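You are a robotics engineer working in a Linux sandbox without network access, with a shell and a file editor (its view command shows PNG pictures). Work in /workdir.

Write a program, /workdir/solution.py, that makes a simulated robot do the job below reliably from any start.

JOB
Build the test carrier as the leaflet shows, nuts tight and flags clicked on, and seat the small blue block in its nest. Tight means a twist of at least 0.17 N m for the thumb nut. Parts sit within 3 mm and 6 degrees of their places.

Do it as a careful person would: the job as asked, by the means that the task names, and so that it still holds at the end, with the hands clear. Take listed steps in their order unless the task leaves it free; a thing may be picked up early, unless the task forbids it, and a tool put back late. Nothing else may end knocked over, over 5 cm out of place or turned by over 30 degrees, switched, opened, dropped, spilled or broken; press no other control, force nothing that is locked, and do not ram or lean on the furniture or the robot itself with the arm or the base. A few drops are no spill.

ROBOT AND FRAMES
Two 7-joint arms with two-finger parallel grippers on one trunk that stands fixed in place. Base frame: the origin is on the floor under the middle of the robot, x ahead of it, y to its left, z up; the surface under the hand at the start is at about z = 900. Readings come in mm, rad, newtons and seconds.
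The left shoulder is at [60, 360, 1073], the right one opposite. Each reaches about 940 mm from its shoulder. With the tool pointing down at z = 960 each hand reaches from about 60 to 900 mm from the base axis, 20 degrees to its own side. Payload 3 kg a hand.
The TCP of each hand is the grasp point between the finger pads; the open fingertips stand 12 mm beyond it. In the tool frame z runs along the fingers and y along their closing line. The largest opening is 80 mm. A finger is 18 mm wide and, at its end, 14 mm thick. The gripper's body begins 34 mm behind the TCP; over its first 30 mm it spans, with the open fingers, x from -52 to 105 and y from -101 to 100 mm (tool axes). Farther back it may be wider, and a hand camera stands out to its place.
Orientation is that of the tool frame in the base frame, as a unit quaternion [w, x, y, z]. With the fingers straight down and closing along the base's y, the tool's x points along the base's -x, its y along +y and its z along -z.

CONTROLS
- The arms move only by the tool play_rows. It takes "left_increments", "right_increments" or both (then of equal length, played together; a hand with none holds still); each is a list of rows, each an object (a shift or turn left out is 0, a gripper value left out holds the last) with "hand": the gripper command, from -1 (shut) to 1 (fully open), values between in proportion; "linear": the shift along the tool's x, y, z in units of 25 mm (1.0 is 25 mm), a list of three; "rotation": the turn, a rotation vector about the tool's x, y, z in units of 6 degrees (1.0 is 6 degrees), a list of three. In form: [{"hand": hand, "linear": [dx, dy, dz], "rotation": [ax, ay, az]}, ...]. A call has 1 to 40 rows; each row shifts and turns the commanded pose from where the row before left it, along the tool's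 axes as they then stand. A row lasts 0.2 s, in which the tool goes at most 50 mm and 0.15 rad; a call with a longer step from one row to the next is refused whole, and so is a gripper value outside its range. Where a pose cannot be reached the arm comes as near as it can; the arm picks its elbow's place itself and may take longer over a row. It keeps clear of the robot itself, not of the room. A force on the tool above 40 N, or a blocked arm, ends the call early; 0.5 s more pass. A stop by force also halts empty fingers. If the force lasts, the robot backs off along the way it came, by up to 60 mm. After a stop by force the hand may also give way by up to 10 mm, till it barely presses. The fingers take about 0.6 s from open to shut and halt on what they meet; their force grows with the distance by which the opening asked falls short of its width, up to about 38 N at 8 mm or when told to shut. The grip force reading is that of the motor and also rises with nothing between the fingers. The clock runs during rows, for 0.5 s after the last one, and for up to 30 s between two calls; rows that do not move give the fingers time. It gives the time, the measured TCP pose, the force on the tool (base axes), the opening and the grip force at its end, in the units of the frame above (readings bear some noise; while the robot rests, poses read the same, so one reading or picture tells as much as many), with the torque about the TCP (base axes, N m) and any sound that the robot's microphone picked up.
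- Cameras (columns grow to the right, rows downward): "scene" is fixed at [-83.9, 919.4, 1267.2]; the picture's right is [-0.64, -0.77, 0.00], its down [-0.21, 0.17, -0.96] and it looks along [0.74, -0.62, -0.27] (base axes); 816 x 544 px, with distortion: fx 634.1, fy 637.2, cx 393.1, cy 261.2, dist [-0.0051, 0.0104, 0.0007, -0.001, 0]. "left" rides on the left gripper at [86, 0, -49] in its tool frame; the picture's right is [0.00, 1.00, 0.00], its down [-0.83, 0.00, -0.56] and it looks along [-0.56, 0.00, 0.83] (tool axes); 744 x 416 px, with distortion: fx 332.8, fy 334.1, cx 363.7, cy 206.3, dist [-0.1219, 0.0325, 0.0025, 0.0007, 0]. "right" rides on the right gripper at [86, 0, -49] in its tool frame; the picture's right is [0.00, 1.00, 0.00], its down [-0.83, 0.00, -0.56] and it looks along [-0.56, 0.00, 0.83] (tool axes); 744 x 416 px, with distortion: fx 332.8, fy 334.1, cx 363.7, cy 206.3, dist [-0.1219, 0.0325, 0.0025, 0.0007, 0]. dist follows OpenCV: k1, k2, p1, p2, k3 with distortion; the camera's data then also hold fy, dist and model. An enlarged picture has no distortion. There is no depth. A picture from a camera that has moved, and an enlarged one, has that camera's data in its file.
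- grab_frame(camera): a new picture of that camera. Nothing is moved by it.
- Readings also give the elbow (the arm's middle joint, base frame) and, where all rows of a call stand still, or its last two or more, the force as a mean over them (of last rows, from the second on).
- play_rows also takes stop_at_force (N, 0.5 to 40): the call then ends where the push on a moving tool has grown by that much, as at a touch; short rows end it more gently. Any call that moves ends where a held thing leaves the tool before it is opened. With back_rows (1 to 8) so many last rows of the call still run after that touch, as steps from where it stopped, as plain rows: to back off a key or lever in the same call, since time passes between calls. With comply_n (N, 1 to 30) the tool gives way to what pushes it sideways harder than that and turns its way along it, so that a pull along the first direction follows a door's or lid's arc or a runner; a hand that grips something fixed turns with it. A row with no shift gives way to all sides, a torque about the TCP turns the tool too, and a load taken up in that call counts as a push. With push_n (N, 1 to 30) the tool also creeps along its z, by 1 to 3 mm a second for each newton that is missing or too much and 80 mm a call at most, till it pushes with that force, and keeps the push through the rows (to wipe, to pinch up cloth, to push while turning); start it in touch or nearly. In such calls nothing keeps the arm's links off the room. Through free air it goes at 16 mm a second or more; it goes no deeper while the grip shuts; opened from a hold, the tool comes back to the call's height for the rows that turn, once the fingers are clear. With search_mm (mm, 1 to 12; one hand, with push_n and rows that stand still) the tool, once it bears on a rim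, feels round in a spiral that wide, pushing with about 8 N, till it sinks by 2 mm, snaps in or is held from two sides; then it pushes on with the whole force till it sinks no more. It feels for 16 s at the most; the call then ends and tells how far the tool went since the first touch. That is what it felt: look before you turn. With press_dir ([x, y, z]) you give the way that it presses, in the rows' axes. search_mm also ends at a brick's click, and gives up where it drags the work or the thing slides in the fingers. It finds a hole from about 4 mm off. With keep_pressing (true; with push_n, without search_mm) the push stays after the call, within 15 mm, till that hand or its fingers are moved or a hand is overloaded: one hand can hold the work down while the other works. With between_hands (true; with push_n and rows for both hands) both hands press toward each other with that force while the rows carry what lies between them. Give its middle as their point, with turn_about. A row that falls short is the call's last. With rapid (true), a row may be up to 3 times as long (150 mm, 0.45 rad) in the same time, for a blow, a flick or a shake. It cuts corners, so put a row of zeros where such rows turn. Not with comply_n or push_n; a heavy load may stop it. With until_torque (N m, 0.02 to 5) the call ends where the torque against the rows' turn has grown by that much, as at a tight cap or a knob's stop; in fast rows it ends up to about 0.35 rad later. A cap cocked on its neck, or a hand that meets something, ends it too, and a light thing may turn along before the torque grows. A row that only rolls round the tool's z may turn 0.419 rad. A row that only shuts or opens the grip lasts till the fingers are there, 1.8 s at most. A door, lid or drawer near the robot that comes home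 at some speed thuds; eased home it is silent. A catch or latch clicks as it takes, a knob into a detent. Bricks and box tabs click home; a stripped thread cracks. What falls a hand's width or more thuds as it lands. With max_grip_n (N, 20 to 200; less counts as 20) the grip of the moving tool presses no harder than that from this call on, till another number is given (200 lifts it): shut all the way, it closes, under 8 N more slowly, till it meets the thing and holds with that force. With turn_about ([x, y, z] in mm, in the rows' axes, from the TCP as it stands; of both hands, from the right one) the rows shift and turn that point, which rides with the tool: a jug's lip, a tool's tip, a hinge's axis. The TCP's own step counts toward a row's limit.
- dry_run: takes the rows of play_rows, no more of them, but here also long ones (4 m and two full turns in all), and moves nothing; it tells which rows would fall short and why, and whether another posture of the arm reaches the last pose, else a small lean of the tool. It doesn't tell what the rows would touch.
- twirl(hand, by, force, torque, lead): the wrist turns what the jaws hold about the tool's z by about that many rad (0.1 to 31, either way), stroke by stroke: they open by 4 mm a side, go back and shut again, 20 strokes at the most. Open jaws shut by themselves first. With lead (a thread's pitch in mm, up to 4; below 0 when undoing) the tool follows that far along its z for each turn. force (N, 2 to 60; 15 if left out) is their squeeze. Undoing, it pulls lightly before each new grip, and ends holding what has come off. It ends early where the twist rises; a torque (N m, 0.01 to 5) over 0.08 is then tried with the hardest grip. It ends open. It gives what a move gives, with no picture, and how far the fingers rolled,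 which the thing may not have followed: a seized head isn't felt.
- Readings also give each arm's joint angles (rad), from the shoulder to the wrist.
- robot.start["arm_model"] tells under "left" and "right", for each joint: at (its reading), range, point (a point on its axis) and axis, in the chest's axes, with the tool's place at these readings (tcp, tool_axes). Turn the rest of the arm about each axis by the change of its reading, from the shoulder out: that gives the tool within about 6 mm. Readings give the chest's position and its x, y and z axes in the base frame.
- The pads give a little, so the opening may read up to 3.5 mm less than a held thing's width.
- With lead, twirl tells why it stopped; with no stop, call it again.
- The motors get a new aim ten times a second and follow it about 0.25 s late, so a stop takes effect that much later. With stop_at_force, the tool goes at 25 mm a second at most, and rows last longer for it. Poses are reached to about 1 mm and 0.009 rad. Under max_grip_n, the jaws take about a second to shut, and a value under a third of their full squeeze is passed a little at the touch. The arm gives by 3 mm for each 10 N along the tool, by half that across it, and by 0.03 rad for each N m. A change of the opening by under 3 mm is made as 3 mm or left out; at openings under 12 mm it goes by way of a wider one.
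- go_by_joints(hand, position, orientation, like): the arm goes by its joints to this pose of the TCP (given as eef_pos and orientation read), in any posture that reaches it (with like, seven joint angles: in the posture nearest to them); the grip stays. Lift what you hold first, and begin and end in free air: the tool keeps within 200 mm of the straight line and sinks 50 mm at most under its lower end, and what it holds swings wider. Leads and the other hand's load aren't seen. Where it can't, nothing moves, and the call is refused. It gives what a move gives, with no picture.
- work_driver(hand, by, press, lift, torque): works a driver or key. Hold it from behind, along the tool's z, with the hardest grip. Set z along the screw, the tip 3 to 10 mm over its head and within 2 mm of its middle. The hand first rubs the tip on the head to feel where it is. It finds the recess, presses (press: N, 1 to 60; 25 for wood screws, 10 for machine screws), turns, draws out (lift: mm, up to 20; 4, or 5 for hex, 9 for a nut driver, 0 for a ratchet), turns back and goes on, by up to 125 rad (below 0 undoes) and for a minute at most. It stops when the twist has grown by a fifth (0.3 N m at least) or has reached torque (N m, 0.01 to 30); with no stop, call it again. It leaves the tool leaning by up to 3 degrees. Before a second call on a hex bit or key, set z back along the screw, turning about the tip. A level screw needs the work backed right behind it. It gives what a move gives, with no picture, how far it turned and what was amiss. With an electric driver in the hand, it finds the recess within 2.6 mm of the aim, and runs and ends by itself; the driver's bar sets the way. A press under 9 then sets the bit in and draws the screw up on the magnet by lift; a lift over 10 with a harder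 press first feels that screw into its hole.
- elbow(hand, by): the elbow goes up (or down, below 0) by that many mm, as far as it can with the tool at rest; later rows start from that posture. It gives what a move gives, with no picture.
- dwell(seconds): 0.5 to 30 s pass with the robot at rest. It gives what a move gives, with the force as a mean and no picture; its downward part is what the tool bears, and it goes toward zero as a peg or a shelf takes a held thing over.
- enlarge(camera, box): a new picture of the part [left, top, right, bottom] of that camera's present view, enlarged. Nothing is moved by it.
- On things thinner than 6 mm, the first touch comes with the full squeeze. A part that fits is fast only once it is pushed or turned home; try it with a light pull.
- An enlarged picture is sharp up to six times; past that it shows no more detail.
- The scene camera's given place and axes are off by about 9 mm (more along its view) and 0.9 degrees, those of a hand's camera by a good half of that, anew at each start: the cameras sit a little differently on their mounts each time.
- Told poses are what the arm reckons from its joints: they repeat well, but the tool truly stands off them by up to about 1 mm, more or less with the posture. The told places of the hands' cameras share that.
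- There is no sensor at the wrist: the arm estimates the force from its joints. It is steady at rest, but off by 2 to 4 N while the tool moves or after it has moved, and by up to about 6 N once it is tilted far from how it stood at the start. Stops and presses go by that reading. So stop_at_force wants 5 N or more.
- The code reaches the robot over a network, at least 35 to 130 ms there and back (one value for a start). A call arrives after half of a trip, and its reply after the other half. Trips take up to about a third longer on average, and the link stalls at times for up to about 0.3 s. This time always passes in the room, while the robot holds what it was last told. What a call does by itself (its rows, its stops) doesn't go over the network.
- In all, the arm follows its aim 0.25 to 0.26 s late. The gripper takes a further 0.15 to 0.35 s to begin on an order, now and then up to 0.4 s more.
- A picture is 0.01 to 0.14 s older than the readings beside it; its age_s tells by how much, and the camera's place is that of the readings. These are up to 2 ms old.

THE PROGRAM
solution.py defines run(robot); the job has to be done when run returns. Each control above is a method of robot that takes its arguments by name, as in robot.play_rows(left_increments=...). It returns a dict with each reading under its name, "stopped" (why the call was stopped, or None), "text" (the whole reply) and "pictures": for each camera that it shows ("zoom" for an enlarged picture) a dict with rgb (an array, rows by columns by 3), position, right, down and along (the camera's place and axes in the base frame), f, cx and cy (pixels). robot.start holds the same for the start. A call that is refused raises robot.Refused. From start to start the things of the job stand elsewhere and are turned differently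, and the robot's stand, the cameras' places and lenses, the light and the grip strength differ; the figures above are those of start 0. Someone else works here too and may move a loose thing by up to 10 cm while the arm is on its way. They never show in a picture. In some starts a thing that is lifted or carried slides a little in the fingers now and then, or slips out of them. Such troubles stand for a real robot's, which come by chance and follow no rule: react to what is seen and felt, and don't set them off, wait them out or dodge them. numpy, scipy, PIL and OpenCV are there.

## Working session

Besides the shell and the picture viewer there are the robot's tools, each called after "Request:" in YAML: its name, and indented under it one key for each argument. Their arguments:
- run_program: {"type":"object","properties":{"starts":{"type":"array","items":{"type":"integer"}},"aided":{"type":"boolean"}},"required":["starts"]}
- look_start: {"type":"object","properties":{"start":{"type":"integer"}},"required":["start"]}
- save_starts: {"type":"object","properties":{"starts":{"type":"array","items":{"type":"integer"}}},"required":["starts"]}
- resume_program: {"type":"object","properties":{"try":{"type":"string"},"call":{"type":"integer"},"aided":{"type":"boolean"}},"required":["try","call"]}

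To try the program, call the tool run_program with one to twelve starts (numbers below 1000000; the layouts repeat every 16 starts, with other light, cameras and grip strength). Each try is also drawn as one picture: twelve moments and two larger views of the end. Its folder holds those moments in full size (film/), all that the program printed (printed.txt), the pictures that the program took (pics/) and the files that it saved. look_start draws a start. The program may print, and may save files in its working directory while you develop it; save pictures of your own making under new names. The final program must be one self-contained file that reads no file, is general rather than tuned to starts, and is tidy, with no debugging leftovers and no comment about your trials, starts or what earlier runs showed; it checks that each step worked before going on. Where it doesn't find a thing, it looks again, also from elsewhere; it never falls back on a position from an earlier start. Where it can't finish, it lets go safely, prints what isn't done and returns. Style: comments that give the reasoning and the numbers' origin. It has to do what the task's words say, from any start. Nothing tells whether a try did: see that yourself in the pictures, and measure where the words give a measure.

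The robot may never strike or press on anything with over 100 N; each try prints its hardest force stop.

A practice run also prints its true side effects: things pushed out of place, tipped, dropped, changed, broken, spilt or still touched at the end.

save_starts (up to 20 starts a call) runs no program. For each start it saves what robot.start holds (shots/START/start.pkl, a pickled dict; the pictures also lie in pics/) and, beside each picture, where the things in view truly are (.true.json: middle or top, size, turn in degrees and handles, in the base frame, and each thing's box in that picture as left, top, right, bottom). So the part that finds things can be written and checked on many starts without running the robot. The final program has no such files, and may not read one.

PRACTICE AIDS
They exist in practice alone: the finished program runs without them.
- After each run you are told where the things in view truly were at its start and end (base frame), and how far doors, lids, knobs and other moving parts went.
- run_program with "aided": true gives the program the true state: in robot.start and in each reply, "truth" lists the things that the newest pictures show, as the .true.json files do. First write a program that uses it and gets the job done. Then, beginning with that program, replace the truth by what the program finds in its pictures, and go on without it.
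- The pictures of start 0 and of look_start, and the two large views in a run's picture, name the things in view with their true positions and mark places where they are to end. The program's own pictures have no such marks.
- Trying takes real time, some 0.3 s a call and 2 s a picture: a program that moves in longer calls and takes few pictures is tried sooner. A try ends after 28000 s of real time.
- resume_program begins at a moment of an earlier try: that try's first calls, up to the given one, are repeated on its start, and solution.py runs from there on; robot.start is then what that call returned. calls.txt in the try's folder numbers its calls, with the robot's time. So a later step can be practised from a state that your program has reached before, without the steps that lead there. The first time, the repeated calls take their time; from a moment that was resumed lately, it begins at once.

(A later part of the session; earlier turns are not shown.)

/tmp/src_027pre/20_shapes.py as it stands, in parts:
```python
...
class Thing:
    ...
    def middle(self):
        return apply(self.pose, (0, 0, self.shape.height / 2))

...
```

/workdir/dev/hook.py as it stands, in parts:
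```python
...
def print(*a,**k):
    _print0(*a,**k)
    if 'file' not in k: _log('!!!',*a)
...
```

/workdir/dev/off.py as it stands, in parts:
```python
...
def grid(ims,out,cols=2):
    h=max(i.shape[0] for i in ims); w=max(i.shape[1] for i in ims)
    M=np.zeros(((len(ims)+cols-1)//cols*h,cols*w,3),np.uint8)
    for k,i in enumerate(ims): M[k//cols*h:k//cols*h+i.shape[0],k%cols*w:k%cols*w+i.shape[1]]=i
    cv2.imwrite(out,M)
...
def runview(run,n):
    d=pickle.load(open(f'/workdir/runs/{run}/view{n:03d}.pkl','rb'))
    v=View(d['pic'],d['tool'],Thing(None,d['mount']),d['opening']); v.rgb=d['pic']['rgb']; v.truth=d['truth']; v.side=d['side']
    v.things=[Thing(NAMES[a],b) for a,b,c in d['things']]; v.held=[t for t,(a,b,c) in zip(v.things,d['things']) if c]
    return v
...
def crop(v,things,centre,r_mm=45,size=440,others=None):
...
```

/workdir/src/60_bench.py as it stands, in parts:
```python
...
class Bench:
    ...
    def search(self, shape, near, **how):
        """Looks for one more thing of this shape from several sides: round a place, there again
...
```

```bash
cd /workdir; grep -n "!!!" runs/026_start82/log.txt | head -20; grep -E "#(8[5-9]|9[0-9]|10[0-9]) " runs/026_start82/log.txt | sed 's/play_ //; s/  */ /g; s/\[ /[/g' | cut -c1-260; cat dev/exp.sh; sed -n 95,103p runs/026_start82/calls.txt | cut -c1-150
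```

```text
143:!!! Setback: the spacer does not go on.
158:!!! Setback: the spacer does not go on.
171:!!! Setback: the spacer is not where it was.
175:!!! Setback: the right hand stopped 92 mm short (None).
179:!!! Setback: the right hand stopped 91 mm short (None).
183:!!! Setback: the right hand stopped 90 mm short (None).
187:!!! Setback: the right hand stopped 89 mm short (None).
191:!!! Setback: the right hand stopped 89 mm short (None).
195:!!! Setback: the right hand stopped 88 mm short (None).
199:!!! Setback: the right hand stopped 87 mm short (None).
203:!!! Setback: the right hand stopped 86 mm short (None).
204:!!! Stopped: the spacer could not be put in its place. Not done: spacer, spacer, puck, washer, washer, thumb nut, thumb nut, flag, flag, block.
206:!!! The hand is not clear of the work: the right hand stopped 530 mm short (None).
 #85 look 27 right
 #86 t176 r n7 [535.9 91.8 998.1 71. 47.3 -16.2] F [0.6, 1.6, 0.6] w 16.5 J [0.5, 0.3, 0.3] sw 39 (3s) 
 #87 t178 r n3 [536. 91.7 995.6 70. 47.3 -16.9] F [-0.3, 0.6, 2.3] w 16.5 J [0.5, 0.3, 0.3] sw 39 (2s) 
 #88 t180 r n5 stop6 [535.9 91.8 990.8 70. 47.2 -17. ] F [-1.3, 1.2, 3.3] w 16.5 J [0.5, 0.3, 0.3] sw 40 (2s) stopped in row 5 (right hand): the force on the tool changed by as much as was asked; the commanded pose now lies on the row's line, as far along as t
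 #89 t180 r n1 stop12 [536.2 91.8 993.4 70. 47.3 -16.9] F [-1.8, 1.3, 0.6] w 16.5 J [0.5, 0.3, 0.3] sw 40 (1s) 
 #90 t186 r n24 [535.6 91.9 991.3 70.1 47.4 -16.8] F [0.5, 1.3, 0.0] w 16.5 J [0.5, 0.3, 0.3] sw 40 (8s) 
 #91 t191 r n24 [535.8 89.6 989.3 70.5 47.3 -16.4] F [-3.4, -4.7, 4.9] w 16.5 J [0.5, 0.3, 0.3] sw 40 (10s) 
 #92 t193 r n4 stop12 [536.6 88.6 983.9 70.4 47.3 -16. ] F [-2.3, -4.7, 3.2] w 16.5 J [0.5, 0.3, 0.3] sw 41 (2s) stopped in row 4 (right hand): the force on the tool changed by as much as was asked; the commanded pose now lies on the row's line, as far along a
 #93 t195 r n8 stop15 [536.4 91.3 1021.8 70.2 47.2 -16.4] F [-1.1, 1.7, -1.6] w 16.5 J [0.5, 0.2, 0.4] sw 36 (4s) 
 #94 t200 r n10 [636.4 -34.3 1020.1 138.3 47.6 -16.8] F [-0.6, -0.4, -0.9] w 16.5 J [-0.1, 0.5, 0.5] sw 113 (7s) 
 #95 t204 r n19 stop8 [637.5 -34. 926.3 138.3 47.6 -16.8] F [-1.1, -0.7, -2.0] w 16.5 J [-0.3, 0.8, 0.7] sw 165 (7s) 
 #96 t206 r n18 stop5 [637.8 -34.3 921.9 138.4 47.5 -16.7] F [-1.1, -0.3, 0.4] w 16.5 J [-0.4, 0.8, 0.8] sw 168 (2s) stopped in row 6 (right hand): the force on the tool changed by as much as was asked; the commanded pose now lies on the row's line, as far alo
 #97 t207 r n1 hand27 [637.8 -34.3 921.9 138.4 47.5 -16.7] F [-1.4, -0.2, -0.3] w 26.6 J [-0.4, 0.8, 0.8] sw 168 (2s) 
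 #98 t210 r n9 [637.3 -34.4 1021.4 138.4 47.5 -16.7] F [-1.4, -1.1, -0.9] w 26.6 J [-0.1, 0.5, 0.5] sw 109 (2s) 
 #99 t211 r n10 hand33 [636.3 -33.8 1018.4 137. 37.5 -12.7] F [-2.3, -1.6, 0.7] w 32.5 J [0.1, 0.6, 0.4] sw 110 (1s) right hand out of reach, approached as far as the arm can: row 3 (row 3: joint 5, 6 at its end (1 is at the shoulder); short by 2.0 mm and 0.10
 #100 look 28 right
 #101 t213 r n6 hand80 [635.6 -34. 1019. 137.2 37.5 -12.6] F [-2.9, -1.6, -0.1] w 80.1 J [0.1, 0.6, 0.4] sw 110 (1s) right hand out of reach, approached as far as the arm can: row 1 (row 1: joint 5, 6 at its end (1 is at the shoulder); short by 22.0 mm and 0.0
 #102 t214 r n6 hand80 [635.5 -33.9 1020.1 137.2 37.5 -12.6] F [-1.6, 0.8, -1.5] w 80.1 J [0.1, 0.6, 0.4] sw 109 (1s) right hand out of reach, approached as far as the arm can: row 1 (row 1: joint 5, 6 at its end (1 is at the shoulder); short by 22.0 mm and 0.
 #103 t214 r n6 hand80 [635. -32.7 1021.2 136.9 37.5 -12. ] F [-1.1, -0.3, -1.6] w 80.1 J [0.1, 0.5, 0.3] sw 108 (1s) right hand out of reach, approached as far as the arm can: row 1 (row 1: joint 5, 6 at its end (1 is at the shoulder); short by 22.0 mm and 0.
 #104 t215 r n6 hand80 [634. -33.4 1022.3 137. 37.5 -11.9] F [-0.8, 0.6, -1.1] w 80.1 J [0.1, 0.5, 0.3] sw 108 (1s) right hand out of reach, approached as far as the arm can: row 1 (row 1: joint 5, 6 at its end (1 is at the shoulder); short by 22.0 mm and 0.08
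 #105 t216 r n6 hand80 [634.1 -33.3 1022.4 136.4 37. -12. ] F [-0.1, 0.3, -2.2] w 80.1 J [0.2, 0.5, 0.3] sw 108 (1s) right hand out of reach, approached as far as the arm can: row 1 (row 1: joint 5, 6 at its end (1 is at the shoulder); short by 22.0 mm and 0.0
 #106 t217 r n6 hand80 [634.2 -33.5 1023.6 136.8 36.9 -11.4] F [-0.5, 0.3, -0.5] w 80.1 J [0.2, 0.5, 0.3] sw 108 (1s) right hand out of reach, approached as far as the arm can: row 1 (row 1: joint 5, 6 at its end (1 is at the shoulder); short by 22.0 mm and 0.
 #107 t218 r n6 hand80 [634. -33.6 1024.4 136.3 36.9 -11.4] F [-4.1, 1.9, 0.1] w 80.1 J [0.2, 0.5, 0.3] sw 107 (1s) right hand out of reach, approached as far as the arm can: row 1 (row 1: joint 5, 6 at its end (1 is at the shoulder); short by 21.0 mm and 0.08
 #108 t218 r n5 hand80 [632.6 -33. 1025.5 136.2 36.9 -11.4] F [-1.9, -0.5, -0.2] w 80.1 J [0.2, 0.5, 0.3] sw 106 (1s) right hand out of reach, approached as far as the arm can: row 1 (row 1: joint 5, 6 at its end (1 is at the shoulder); short by 28.0 mm and 0.
 #109 t220 r n40 hand80 [593.4 -97.2 1054.4 116.1 32.8 -9.8] F [-1.9, -0.3, -1.4] w 80.1 J [0.8, 0.3, -0.5] sw 102 (2s) right hand out of reach, approached as far as the arm can: row 6 (row 6: joint 5, 6 at its end (1 is at the shoulder); short by 16.0 mm and 
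#!/bin/sh
# exp.sh FILE: src + hook + an experiment's run()
cd /workdir; cat src/*.py dev/hook.py $1 > solution.py; python -m py_compile solution.py
95 204.3 s play_rows
96 206.1 s play_rows
97 207.3 s play_rows
98 209.7 s play_rows
99 211.2 s play_rows
100 211.2 s enlarge
101 212.7 s play_rows
102 213.5 s play_rows
103 214.3 s play_rows
```

```bash
cd /workdir; grep -n "!!!\|found" runs/026_start76/log.txt | cut -c1-200; grep -n "!!!\|found" runs/026_start77/log.txt | cut -c1-200
```

```text
72:!!! DROP spacer h 66 tilt 0 [662.2 122.4 965.9  -4.1   2.3   3.9]
75:!!! Setback: the spacer has not come along.
85:    found spacer [662.3 122.1 900.    0.   -0.   -0. ] truth [([662.0, 122.0, 908.0], 82.0, 0), ([464.0, -34.0, 908.0], -176.0, 0)]
102:!!! RECOVERED spacer tilt -2
123:!!! DROP bracket h 49 tilt 0 [540.5 212.7 961.8 151.4   0.1  -0. ]
126:!!! Setback: the bracket has not come along.
136:    found bracket [539.9 213.3 905.5 152.9   0.5 -24.8] truth [([539.0, 212.0, 909.0], -28.0, 31)]
152:!!! Setback: the left hand stopped 10 mm short (None).
162:    found bracket [540.5 211.  903.8 153.5  -2.2 -12.7] truth [([540.0, 211.0, 909.0], -28.0, 29)]
178:!!! Setback: the fingers closed to 5.0 mm on the bracket.
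252:!!! GAVE UP the bracket is nowhere to be seen
269:!!! DROP flag h 85 tilt -20 [617.4 -35.  986.    1.8   2.9  20.1]
272:!!! Setback: the flag has not come along.
300:    found flag [622.4 -58.9 907.5  99.4  90.    0. ] truth [([602.0, -105.0, 913.0], 118.0, 0), ([620.0, -46.0, 907.0], -171.0, 90)]
334:    found flag [ 713.  -170.2  900.     0.     0.     0. ] truth [([602.0, -105.0, 913.0], 118.0, 0), ([712.0, -170.0, 913.0], 4.0, 0)]
351:!!! RECOVERED flag tilt -12
373:!!! DROP puck h 58 tilt -40 [768.7 -43.2 952.1 159.1  39.9  -3.7]
376:!!! Setback: the puck has not come along.
387:    found puck [780.7 -47.  900.  160.8   0.   -0. ] truth [([780.0, -46.0, 912.0], -19.0, 0)]
404:!!! RECOVERED puck tilt -12
426:!!! DROP washer h 79 tilt 40 [473.5 103.4 993.6  94.2  36.9  17.5]
429:!!! Setback: the washer has not come along.
512:!!! GAVE UP the washer is nowhere to be seen
529:!!! DROP thumb nut h 81 tilt 0 [ 689.  -267.2  981.7    0.2   -3.5   -3.1]
532:!!! Setback: the thumb nut has not come along.
567:    found thumb nut [ 746.6 -371.4  912.3   76.5   90.     0. ] truth [([753.0, -356.0, 890.0], 82.0, 90), ([820.0, -207.0, 913.0], 21.0, 0)]
584:!!! RECOVERED thumb nut tilt -12
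606:!!! DROP block h 49 tilt 0 [ 573.1 -152.   949.    15.3    0.1    3.8]
609:!!! Setback: the block has not come along.
619:    found block [ 565.  -134.3  900.    28.5    0.    -0. ] truth [([564.0, -133.0, 922.0], -61.0, 0)]
636:!!! RECOVERED block tilt -1
71:!!! DROP thumb nut h 55 tilt 0 [ 631.  -126.7  955.8    0.3   -0.2   -0.3]
74:!!! Setback: the thumb nut has not come along.
84:    found thumb nut [ 631.3 -127.2  900.     0.     0.     0. ] truth [([775.0, -248.0, 913.0], -105.0, 0), ([631.0, -128.0, 913.0], -1.0, 0)]
101:!!! RECOVERED thumb nut tilt -0
123:!!! DROP washer h 42 tilt 20 [430.2  73.1 956.   77.8 -17.8 -10.4]
126:!!! Setback: the washer has not come along.
143:    found washer [482.7  11.5 900.   -0.   -0.   -0. ] truth [([483.0, 11.0, 901.0], 117.0, 180), ([412.0, 23.0, 914.0], -102.0, 0)]
162:!!! RECOVERED washer tilt -0
183:!!! DROP block h 40 tilt 0 [801.4  50.3 940.5  13.1  -0.    0.1]
186:!!! Setback: the block has not come along.
196:    found block [801.7  50.1 900.   17.1  -0.    0. ] truth []
213:!!! RECOVERED block tilt -13
235:!!! DROP spacer h 55 tilt 20 [498.6 -37.  956.7   1.7  17.3  10.2]
238:!!! Setback: the spacer has not come along.
301:    found spacer [416.   80.9 906.2 -16.7  73.1   0. ] truth []
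308:!!! Setback: the spacer is not where it was.
336:    found spacer [ 472.3  118.   932.1  103.4   80.7 -180. ] truth []
344:!!! Setback: the spacer is not where it was.
394:    found spacer [413.7  29.1 909.   76.7  90.    0. ] truth []
411:!!! Setback: the fingers closed to 4.7 mm on the spacer.
439:    found spacer [436.3  79.3 909.  162.3  90.    0. ] truth []
442:!!! Setback: there is no room to grasp the spacer.
445:!!! Setback: there is no room to grasp the spacer.
448:!!! Setback: there is no room to grasp the spacer.
449:!!! GAVE UP the spacer could not be put in its place
466:!!! DROP flag h 75 tilt 0 [ 412.1 -145.8  974.6   -0.3   -1.     0. ]
469:!!! Setback: the flag has not come along.
479:    found flag [ 411.9 -146.3  900.     0.    -0.    -0. ] truth []
496:!!! RECOVERED flag tilt 0
518:!!! DROP puck h 66 tilt 0 [ 496.9 -184.7  966.6  101.1    0.1   -2.8]
521:!!! Setback: the puck has not come along.
531:    found puck [ 494.  -184.8  900.   101.8   -0.     0. ] truth []
548:!!! RECOVERED puck tilt 0
571:!!! DROP bracket h 64 tilt 0 [485.5 193.  973.8 165.7  -0.3  -0.1]
574:!!! Setback: the bracket has not come along.
584:    found bracket [484.3 193.6 913.  165.7  -0.   -0. ] truth []
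601:!!! RECOVERED bracket tilt -12
```

```bash
cd /workdir; f() { sed -n "$2p" runs/$1/log.txt | sed 's/stopped in row \([0-9]*\) ([a-z]* hand): the force on the tool changed by as much.*/STOP(force) row \1/; s/play_ //; s/  */ /g; s/\[ /[/g; s/ J \[[^]]*\] sw [0-9]* ([0-9]*s)//' | cut -c1-190; }; f 026_start76 126,190; export OMP_NUM_THREADS=1; cat > /tmp/a1.py <<'E'
exec(open('/workdir/dev/off.py').read())
ims=[]
for n in map(int,sys.argv[2].split(',')):
    v=runview(sys.argv[1],n); c=np.array(eval(sys.argv[3]),float)
    ims.append(crop(v,[t for t in v.things if np.linalg.norm(t.middle()-c)<float(sys.argv[4])],c,float(sys.argv[4]),380,v.things))
grid(ims,'/tmp/a.png',4)
E
grep -n "look" runs/026_start76/log.txt | sed -n 18,36p | tr '\n' ' '
```

```text
!!! Setback: the bracket has not come along.
> relocate bracket [258 real, 39 cpu]
> search [258 real, 39 cpu]
 #70 t156 l n5 hand80 [532.9 210.6 1110. 32.6 20.2 0.3] F [-0.1, -1.5, 2.2] w 80.0 
 #71 look 20 left
 #72 t159 l n11 hand80 [539.1 204.6 1110.2 92.8 20.1 0.1] F [0.2, -0.7, 0.2] w 80.0 
 #73 look 21 left
 #74 t164 l n22 hand80 [536.5 220.4 1109.9 -43.5 19.9 -0.1] F [-1.0, -0.2, 1.4] w 80.0 
 #75 look 22 left
 recheck v20 jig 0.6; leaflet MISSING; bracket rest MISSING; washer rail 0.6; washer 0.8; washer 1.3;
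 found bracket [539.9 213.3 905.5 152.9 0.5 -24.8] truth [([539.0, 212.0, 909.0], -28.0, 31)]
> pick bracket [296 real, 52 cpu]
> choose_grasp bracket [296 real, 52 cpu]
 grasp left yaw 180 bends [2.8 0. -0.1 -14. 0. 0. 0. ] room 0.6 cost 34.3
 #76 t189 l n16 hand43 [541. 210.5 1020.6 35.4 -0.1 10.9] F [-1.7, 0.0, 0.1] w 43.1 
 #77 look 23 left
 recheck v23 jig 0.9; leaflet 0.9; bracket 0.9; bracket rest 0.4; washer rail 1.1; washer 0.4; washer 0.6; ERR [1.1 -0.2 -1.3] yaw 0.5 truetilt 31
 #78 t190 l n3 hand43 [541.7 209.7 1020.7 34.9 -0.1 10.9] F [-0.4, -0.6, 0.0] w 43.1 
 #79 t195 l n18 stop10 [541.9 208.8 935.2 35. -0.1 10.9] F [0.1, 0.1, 0.9] w 43.1 
 #80 look 24 left
 fit v24 0.78 bracket [541.2 212.3 905.2 152.4 0.5 -24.8] ERR [1.7 -0.6 -1.5] yaw 0.4 truetilt 31;
 #81 t196 l n3 [542.9 209.6 935.3 34.9 -0.1 10.9] F [-0.7, 0.0, 0.9] w 43.1 
 #82 t197 l n4 stop10 [542.7 209.4 920. 34.9 -0.1 10.9] F [-0.1, 1.0, 2.8] w 43.1 
 #83 t199 l n1 hand0 [543.4 207.7 929.9 34.9 -0.4 10.4] F [-0.6, 0.1, 4.2] w 15.2 stopped in row 1 (left hand): the force on the tool passed its limit at 40 N (the readings are from after th
 #84 t200 l n1 hand43 [543. 209.8 920.3 34.8 -0.2 10.9] F [-0.3, 0.5, 0.6] w 43.1 
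 #85 t202 l n9 [541.6 210.2 1010.9 34.8 0.3 11.2] F [-0.7, -0.3, 0.5] w 43.1 
!!! Setback: the left hand stopped 10 mm short (None).
> relocate bracket [350 real, 60 cpu]
> search [350 real, 60 cpu]
 #86 t204 l n6 hand80 [534.1 210.2 1110.5 32.8 19.8 0.1] F [0.3, -1.0, 0.9] w 80.0 
 #87 look 25 left
 #88 t207 l n11 hand80 [535.1 218.1 1110.2 -28.5 20.2 -0. ] F [-1.4, -0.5, 1.4] w 80.0 
 #89 look 26 left
 #90 t210 l n13 hand80 [545.1 218.9 1109.8 -103.7 19.9 0.3] F [0.0, -0.6, 2.8] w 80.0 
 #91 look 27 left
 recheck v25 jig 1.1; leaflet MISSING; bracket rest 1.7; washer rail 0.5; washer 0.3; washer 0.5;
 found bracket [540.5 211. 903.8 153.5 -2.2 -12.7] truth [([540.0, 211.0, 909.0], -28.0, 29)]
> pick bracket [376 real, 71 cpu]
> choose_grasp bracket [376 real, 71 cpu]
 grasp left yaw 0 bends [-7.7 0. -0.4 5.1 0. 0.2 0. ] room 0.6 cost 24.6
 #92 t232 l n10 hand43 [546.8 206.9 1019.2 -144.5 -0.6 -7.8] F [-0.1, 0.3, 0.8] w 43.1 
 #93 look 28 left
 recheck v28 jig 0.1; leaflet 1.0; bracket 1.5; bracket rest 0.4; washer rail 0.8; washer 0.6; washer 0.8; ERR [-1. 0.2 -2.8] yaw 0.5 truetilt 29
 #94 t233 l n3 hand43 [545.5 207.4 1019.2 -145.5 -0.6 -7.7] F [0.0, 0.2, 2.2] w 43.1 
 #95 t238 l n18 stop10 [545.1 208.4 933.9 -145.6 -0.6 -7.7] F [-0.4, -0.2, 0.6] w 43.1 
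 #96 look 29 left
 fit v29 0.50 bracket [539.1 212.7 903.3 153. -2.2 -12.7] ERR [-1.1 1.2 -3.2] yaw 1.0 truetilt 29;
 #97 t239 l n3 [545. 208.4 934. -145.1 -0.6 -7.7] F [-1.1, -0.8, 0.3] w 43.1 
 #98 t240 l n4 stop10 [545.1 207.9 917.9 -145. -0.6 -7.7] F [0.0, 0.7, 2.7] w 43.1 
 #99 t242 l n1 hand0 [545.2 206.8 921.7 -144.8 -0.3 -7.6] F [-1.1, -1.1, 7.6] w 5.0 
 #100 t243 l n1 hand43 [545.2 206.8 921.7 -144.8 -0.3 -7.6] F [1.0, -0.5, 0.8] w 42.8 
 #101 t246 l n10 [545.4 208.4 1019. -145. -0.3 -7.6] F [-0.7, 0.2, 1.2] w 42.8 
!!! Setback: the fingers closed to 5.0 mm on the bracket.
> relocate bracket [411 real, 79 cpu]
> search [411 real, 79 cpu]
 #102 t248 l n7 hand80 [545.7 216.1 1109.8 -133.5 20. -0.2] F [-0.5, 0.8, 2.3] w 80.0 
 #103 look 30 left
 #104 t251 l n13 hand80 [536.8 221.2 1110.3 -58.7 19.9 0.2] F [0.0, 0.4, 1.4] w 80.0 
 #105 look 31 left
 #106 t255 l n13 hand80 [531. 212.3 1110.1 17.6 19.9 0.2] F [0.2, -0.3, 1.8] w 80.0 
 #107 look 32 left
 recheck v30 jig 0.1; leaflet 2.1; bracket rest 0.7; washer rail 0.9; washer 0.6; washer 1.1;
 #108 t267 l n4 hand80 [542.8 200.4 1039.9 18.2 20.4 -0.1] F [-0.5, 0.7, -0.1] w 80.0 
 #109 look 33 left
 #110 t271 l n15 hand80 [552.2 211.4 1040.1 76.7 19.8 -0.3] F [0.7, -0.6, 0.6] w 80.0 
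100:  #53 look 17 left 113:  #60 look 18 left 117:  #63 look 19 left 130:  #71 look 20 left 132:  #73 look 21 left 134:  #75 look 22 left 141:  #77 look 23 left 145:  #80 look 24 left 156:  #87 look 25 left 158:  #89 look 26 left 160:  #91 look 27 left 167:  #93 look 28 left 171:  #96 look 29 left 182:  #103 look 30 left 184:  #105 look 31 left 186:  #107 look 32 left 189:  #109 look 33 left 191:  #111 look 34 left 193:  #113 look 35 left 
```

```bash
cd /workdir; export OMP_NUM_THREADS=1; python /tmp/a1.py 026_start76 23,24,26,29,31,33,34,35 "(540,212,908)" 70
```

```text
(no output)
```

View /tmp/a.png

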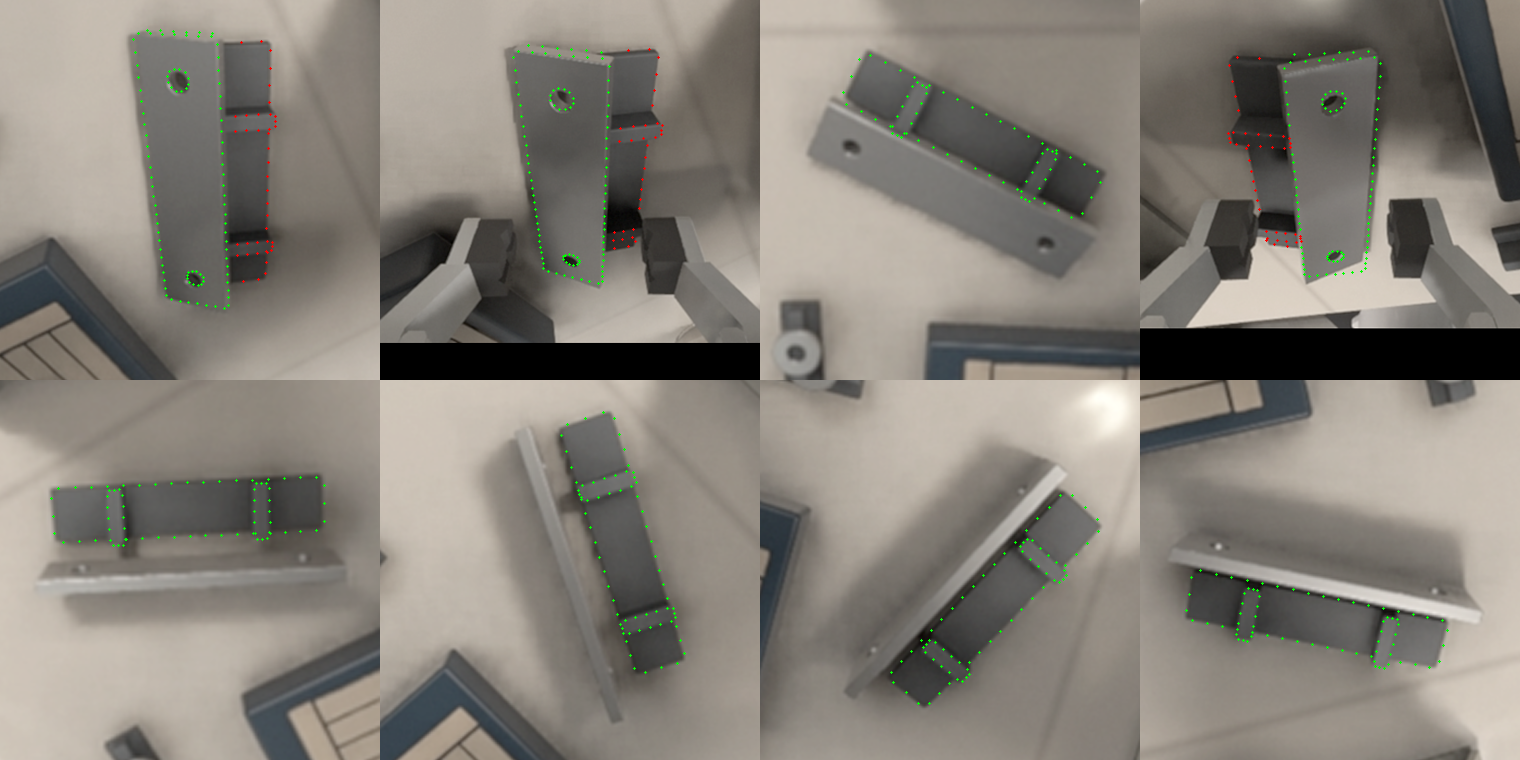

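```bash
cd /workdir; for r in runs/02[1-6]_*; do if [ -f $r/printed.txt ] && ! grep -q DROP $r/log.txt 2>/dev/null; then echo "$(basename $r): $(grep -h 'Setback\|Stopped\|built' $r/printed.txt | sed 's/Setback: //; s/The carrier is built.*/OK/; s/the //g' | uniq -c | awk '{c=$1; $1=""; printf "%s%s", $0, (c>1?" x"c:"")}' | cut -c1-210)"; fi; done; python /tmp/a1.py 026_start77 0 "(0,0,0)" 1 2>/dev/null; sed -n 225,345p runs/026_start77/log.txt | grep "look\|found\|!!!\|recheck" | cut -c1-130 | tr '\n' ';' | sed 's/  */ /g'
```

```text
021_start32:  spacer has moved.
021_start33:  there is no room to set washer down. x12 Stopped: washer could not be put in its place. Not done: washer, washer, thumb nut, thumb nut, flag, flag, block.
021_start34:  thumb nut has not come along.
021_start36:  thumb nut has moved.
021_start37:  bracket has not come along. bracket is not where it was. x2 left hand has no clear way to [ 760. 484. 1110.]. x2 bracket is not where it was. x7 Stopped: bracket could not be put in its place. Not done: bracke
021_start38: 
021_start39:  there is no room to grasp washer. x12 Stopped: washer could not be put in its place. Not done: washer, washer, thumb nut, thumb nut, flag, flag, block.
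021_start40:  washer is not in its place. there is no room to grasp washer. x11 Stopped: washer could not be put in its place. Not done: washer, thumb nut, thumb nut, flag, flag, block.
021_start42:  there is no room to grasp washer. x12 Stopped: washer could not be put in its place. Not done: washer, washer, thumb nut, thumb nut, flag, flag, block.
021_start44:  right hand stopped 13 mm short (None). right hand stopped 18 mm short (None). x3 right hand stopped 17 mm short (None). x2 right hand stopped 18 mm short (None). x2 right hand stopped 17 mm short (None). right
021_start46:  washer is not in its place. there is no room to grasp washer. x11 Stopped: washer could not be put in its place. Not done: washer, thumb nut, thumb nut, flag, flag, block.
021_start47:  right hand stopped 12 mm short (None). right hand stopped 17 mm short (None). x2 right hand stopped 18 mm short (None). right hand stopped 17 mm short (None). right hand stopped 18 mm short (None). right hand 
022_start33:  puck has moved. a part has slipped out of right hand. there is no room to grasp thumb nut. x11 Stopped: thumb nut could not be put in its place. Not done: thumb nut, flag, flag, block.
022_start36:  OK
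022_start37:  block is not where it was. x12 Stopped: block could not be put in its place. Not done: block.
022_start38:  spacer has moved. block is not where it was. OK
022_start39:  puck has moved. block has moved. block is not in its place. block has moved. block is not where it was. x2 block does not go on. OK
022_start59:  block is not where it was. x2 block is nowhere to be seen. left hand stopped 56 mm short (None). left hand stopped 23 mm short (None). left hand stopped 22 mm short (None). left hand stopped 23 mm short (None)
022_start61:  OK
022_start62:  spacer has moved. OK
022_start63:  OK
023_start24:  spacer has moved. OK
023_start25:  flag has moved. a part has slipped out of right hand. OK
023_start26:  spacer has moved. x2 OK
023_start28:  OK
023_start48:  OK
023_start49:  OK
023_start50:  OK
023_start51:  thumb nut has not come along. OK
023_start53:  OK
024_start101:  puck has moved. OK
024_start102:  bracket does not go on. x2 there is no room to set bracket down. x10 Stopped: bracket could not be put in its place. Not done: bracket, spacer, spacer, puck, washer, washer, thumb nut, thumb nut, flag, flag, b
024_start103:  OK
025_start102:  Stopped: enough. Not done: spacer, spacer, puck, washer, washer, thumb nut, thumb nut, flag, flag, block.
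026_start70:  OK
026_start78:  spacer has moved. OK
026_start79:  thumb nut has moved. a part has slipped out of left hand. OK
026_start82:  spacer does not go on. x2 spacer is not where it was. right hand stopped 92 mm short (None). right hand stopped 91 mm short (None). right hand stopped 90 mm short (None). right hand stopped 89 mm short (None).
026_start84:  spacer has moved. washer is not in its place. there is less room at washer than it seemed. x2 thumb nut has not come along. OK
026_start85:  OK
026_start86:  bracket has not come along. there is no room to grasp bracket. x11 Stopped: bracket could not be put in its place. Not done: bracket, spacer, spacer, puck, washer, washer, thumb nut, thumb nut, flag, flag, blo
026_start87:  spacer has moved. thumb nut has not come along. OK
 recheck v37 jig 0.9; puck 0.7; thumb nut 1.3; washer rail 0.0; washer 1.2; washer 0.0; spacer 0.7; ; #135 look 38 left;!!! DROP spacer h 55 tilt 20 [498.6 -37. 956.7 1.7 17.3 10.2];!!! Setback: the spacer has not come along.; #144 look 39 left; #146 look 40 left; #148 look 41 left; recheck v39 jig 0.4; puck 0.5; washer rail 0.6; washer 0.2; washer 0.8;; #150 look 42 left; #152 look 43 left; #154 look 44 left; recheck v42 jig 1.0; cup 1.3; block 1.2; thumb nut 0.5; flag 1.1; washer 1.2; spacer 1.1;; #156 look 45 left; #158 look 46 left; #160 look 47 left; recheck v45 jig 0.8; puck 0.6; washer rail 0.5; washer 1.4; washer 0.5;; #162 look 48 left; #164 look 49 left; #166 look 50 left; recheck v48 jig 0.5; bracket 0.3; bracket rest MISSING; washer rail 1.0; washer 0.7; washer 0.2;; #168 look 51 left; #170 look 52 left; #172 look 53 left; recheck v51 jig 0.7; puck 0.2; flag 2.3; washer rail 0.7; washer 1.0; washer 0.6;; #174 look 54 left; #176 look 55 left; #178 look 56 left; recheck v54 jig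 1.2; bracket 0.6; bracket rest 0.0; washer rail 1.5; washer 1.3;; #180 look 57 left; #182 look 58 left; #184 look 59 left; found spacer [416. 80.9 906.2 -16.7 73.1 0. ] truth []; #186 look 60 left; recheck v60 jig 0.2; bracket 0.0; bracket rest 0.0; washer rail 0.4; washer 0.3; spacer MISSING; ;!!! Setback: the spacer is not where it was.; #188 look 61 left; #190 look 62 left; #192 look 63 left; recheck v61 jig 0.4; bracket 0.3; bracket rest 0.0; washer rail 0.4; washer 0.7;; #194 look 64 left; #196 look 65 left; #198 look 66 left; found spacer [ 472.3 118. 932.1 103.4 80.7 -180. ] truth []; #201 look 67 right; recheck v67 jig 2.0; bracket 1.7; bracket rest 0.0; washer rail 1.3; washer 1.4; spacer MISSING; ;!!! Setback: the spacer is not where it was.;
```

```bash
cd /workdir; for r in 021_start34 021_start37 022_start33 023_start25 023_start51 026_start79 026_start84 026_start86 026_start87; do echo == $r; grep -B12 -m1 "RAISED a part\|not come along" runs/$r/log.txt | grep "grasp \|hand0\|RAISED\|> p" | sed 's/  */ /g; s/play_//' | cut -c1-150; grep -A30 -m1 "RAISED a part\|not come along" runs/$r/log.txt | grep -m1 found | cut -c1-170; done; grep -h "hold v" runs/02[2-6]*/log.txt | python3 -c "
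import sys,re
n=0
for l in sys.stdin:
    q=re.search(r'moved \[([^\]]*)\]',l)
    m=[float(x) for x in q[1].split()]
    n+=1
print(n)"
```

```text
== 021_start34
 grasp right yaw 60 bends [0 0 0 0 0 0 0] room 18.0 cost 0.1
 #238 t494 r  n1 hand0 [ 469.6 -240.6 927.6 -1. -0.1 0.1] F [-0.2, 0.9, 1.0] w 23.5 (1s) 
 #239 r rows RAISED a part has slipped out of the right hand [ 469.4 -240.8 967.2 -1. -0.2 0.1] w 0.0 stopped in row 9 (right hand): the held thing le
== 021_start37
 #34 t81 r  n1 hand0 [636.8 206.9 923.9 -87.7 -0.1 13.2] F [-0.4, 0.0, 0.1] w 27.5 (2s) 
 #35 r rows RAISED a part has slipped out of the right hand [637.9 179. 991.5 -86.2 -0.2 13.3] w 16.3 stopped in row 19 (right hand): the held thing l
== 022_start33
 #250 t526 r  n1 hand0 [ 706. -244.9 928. -85.2 -0.1 -0.1] F [1.4, -1.2, -0.5] w 24.3 (1s) 
> place thumb nut [949 real, 46 cpu]
 #255 r rows RAISED a part has slipped out of the right hand [ 639.1 8.5 1027.2 -76.8 28.1 1.4] w 0.0 stopped in row 5 (right hand): the held thing le
    found thumb nut [638.6  88.4 997.  180.   -0.  180. ] truth [([579.0, -158.0, 911.0], -140.0, 72), ([638.0, 88.0, 970.0], 110.0, 0)]
== 023_start25
 #356 t770 r  n1 hand0 [ 580.2 -178.8 923.7 85.8 -0. 0.4] F [0.7, 1.1, 1.7] w 14.4 J [-0.1, 0.2, 0.5] sw 31 (1s) 
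> place flag [1571 real, 59 cpu]
 #359 r rows RAISED a part has slipped out of the right hand [ 536.1 -25.8 1024.5 88.5 0.4 -0.2] w 0.0 stopped in row 5 (right hand): the held thing l
    found flag [556.4 -89.  900.    0.    0.   -0. ] truth [([435.0, 50.0, 967.0], 10.0, 0), ([556.0, -89.0, 913.0], 151.0, 0)]
== 023_start51
> choose_grasp thumb nut [743 real, 39 cpu]
 grasp right yaw 180 bends [0 0 0 0 0 0 0] room 9.8 cost 1.0
 #175 t352 r  n1 hand0 [615. -46.5 925.9 105.7 -0. 0. ] F [1.9, 1.0, -1.4] w 23.6 J [0.2, 0.5, 0.4] sw 45 (3s) 
 #176 r rows RAISED a part has slipped out of the right hand [614.7 -46.7 978.2 105.7 -0. 0. ] w 0.0 stopped in row 12 (right hand): the held thing le
== 026_start79
 #265 t549 l  n1 hand0 [ 509. -252.5 926.4 53.7 -0.1 -0.3] F [-0.9, -1.9, 2.3] w 24.3 J [0.7, 0.9, 0.3] sw 36 (1s) 
> place thumb nut [902 real, 57 cpu]
 #268 l rows RAISED a part has slipped out of the left hand [ 594.9 -56.2 1026. 54.1 -0.2 0.1] w 0.0 stopped in row 6 (left hand): the held thing left
    found thumb nut [ 568.9 -115.5  900.     0.    -0.     0. ] truth [([568.0, -115.0, 913.0], -138.0, 0), ([630.0, 71.0, 970.0], 109.0, 0)]
== 026_start84
 grasp right yaw 45 bends [0 0 0 0 0 0 0] room 18.0 cost 0.0
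 #302 t684 r  n1 hand0 [ 703.8 -163.5 925.2 -17. -0. 0. ] F [1.8, 0.2, 1.7] w 24.1 J [-0.0, 0.6, 0.4] sw 49 (1s) 
 #303 r rows RAISED a part has slipped out of the right hand [ 703.3 -163.6 952.9 -17. -0. 0. ] w 0.0 stopped in row 7 (right hand): the held thing le
    found thumb nut [ 706.2 -163.7  900.     0.    -0.     0. ] truth [([601.0, 231.0, 970.0], 164.0, 0), ([705.0, -164.0, 913.0], -135.0, 0)]
== 026_start86
> choose_grasp bracket [83 real, 18 cpu]
 grasp left yaw 0 bends [ 42.2 0. 37.8 -12. 0. -8. 0. ] room 0.4 cost 58.3
 #33 t75 l  n1 hand0 [ 522.1 213.2 921.6 -115.8 37.9 -14.3] F [-2.4, 1.2, -2.3] w 27.7 J [0.1, 0.0, 0.2] sw 23 (1s) 
 #34 l rows RAISED a part has slipped out of the left hand [ 522.1 213.1 954.6 -116. 38.1 -14.4] w 0.0 stopped in row 8 (left hand): the held thing le
    found bracket [558.1 238.8 900.    1.5  -0.    0. ] truth [([558.0, 239.0, 902.0], 2.0, 0)]
== 026_start87
 grasp right yaw 45 bends [ 0 0 -12 0 0 0 0] room 18.0 cost 4.2
 #256 t525 r  n1 hand0 [ 645.3 -255.5 925.5 -9.9 -11.9 -0.4] F [-1.2, -0.7, 0.6] w 23.7 J [-0.1, 0.3, 0.3] sw 17 (1s) 
 #257 r rows RAISED a part has slipped out of the right hand [ 645.3 -255.7 967. -9.9 -11.9 -0.5] w 0.0 stopped in row 10 (right hand): the held thing
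    found thumb nut [ 598.8 -214.5  927.   180.    -0.   180. ] truth [([598.0, -214.0, 913.0], -58.0, 180), ([571.0, 170.0, 970.0], 16.0, 0)]
718
```

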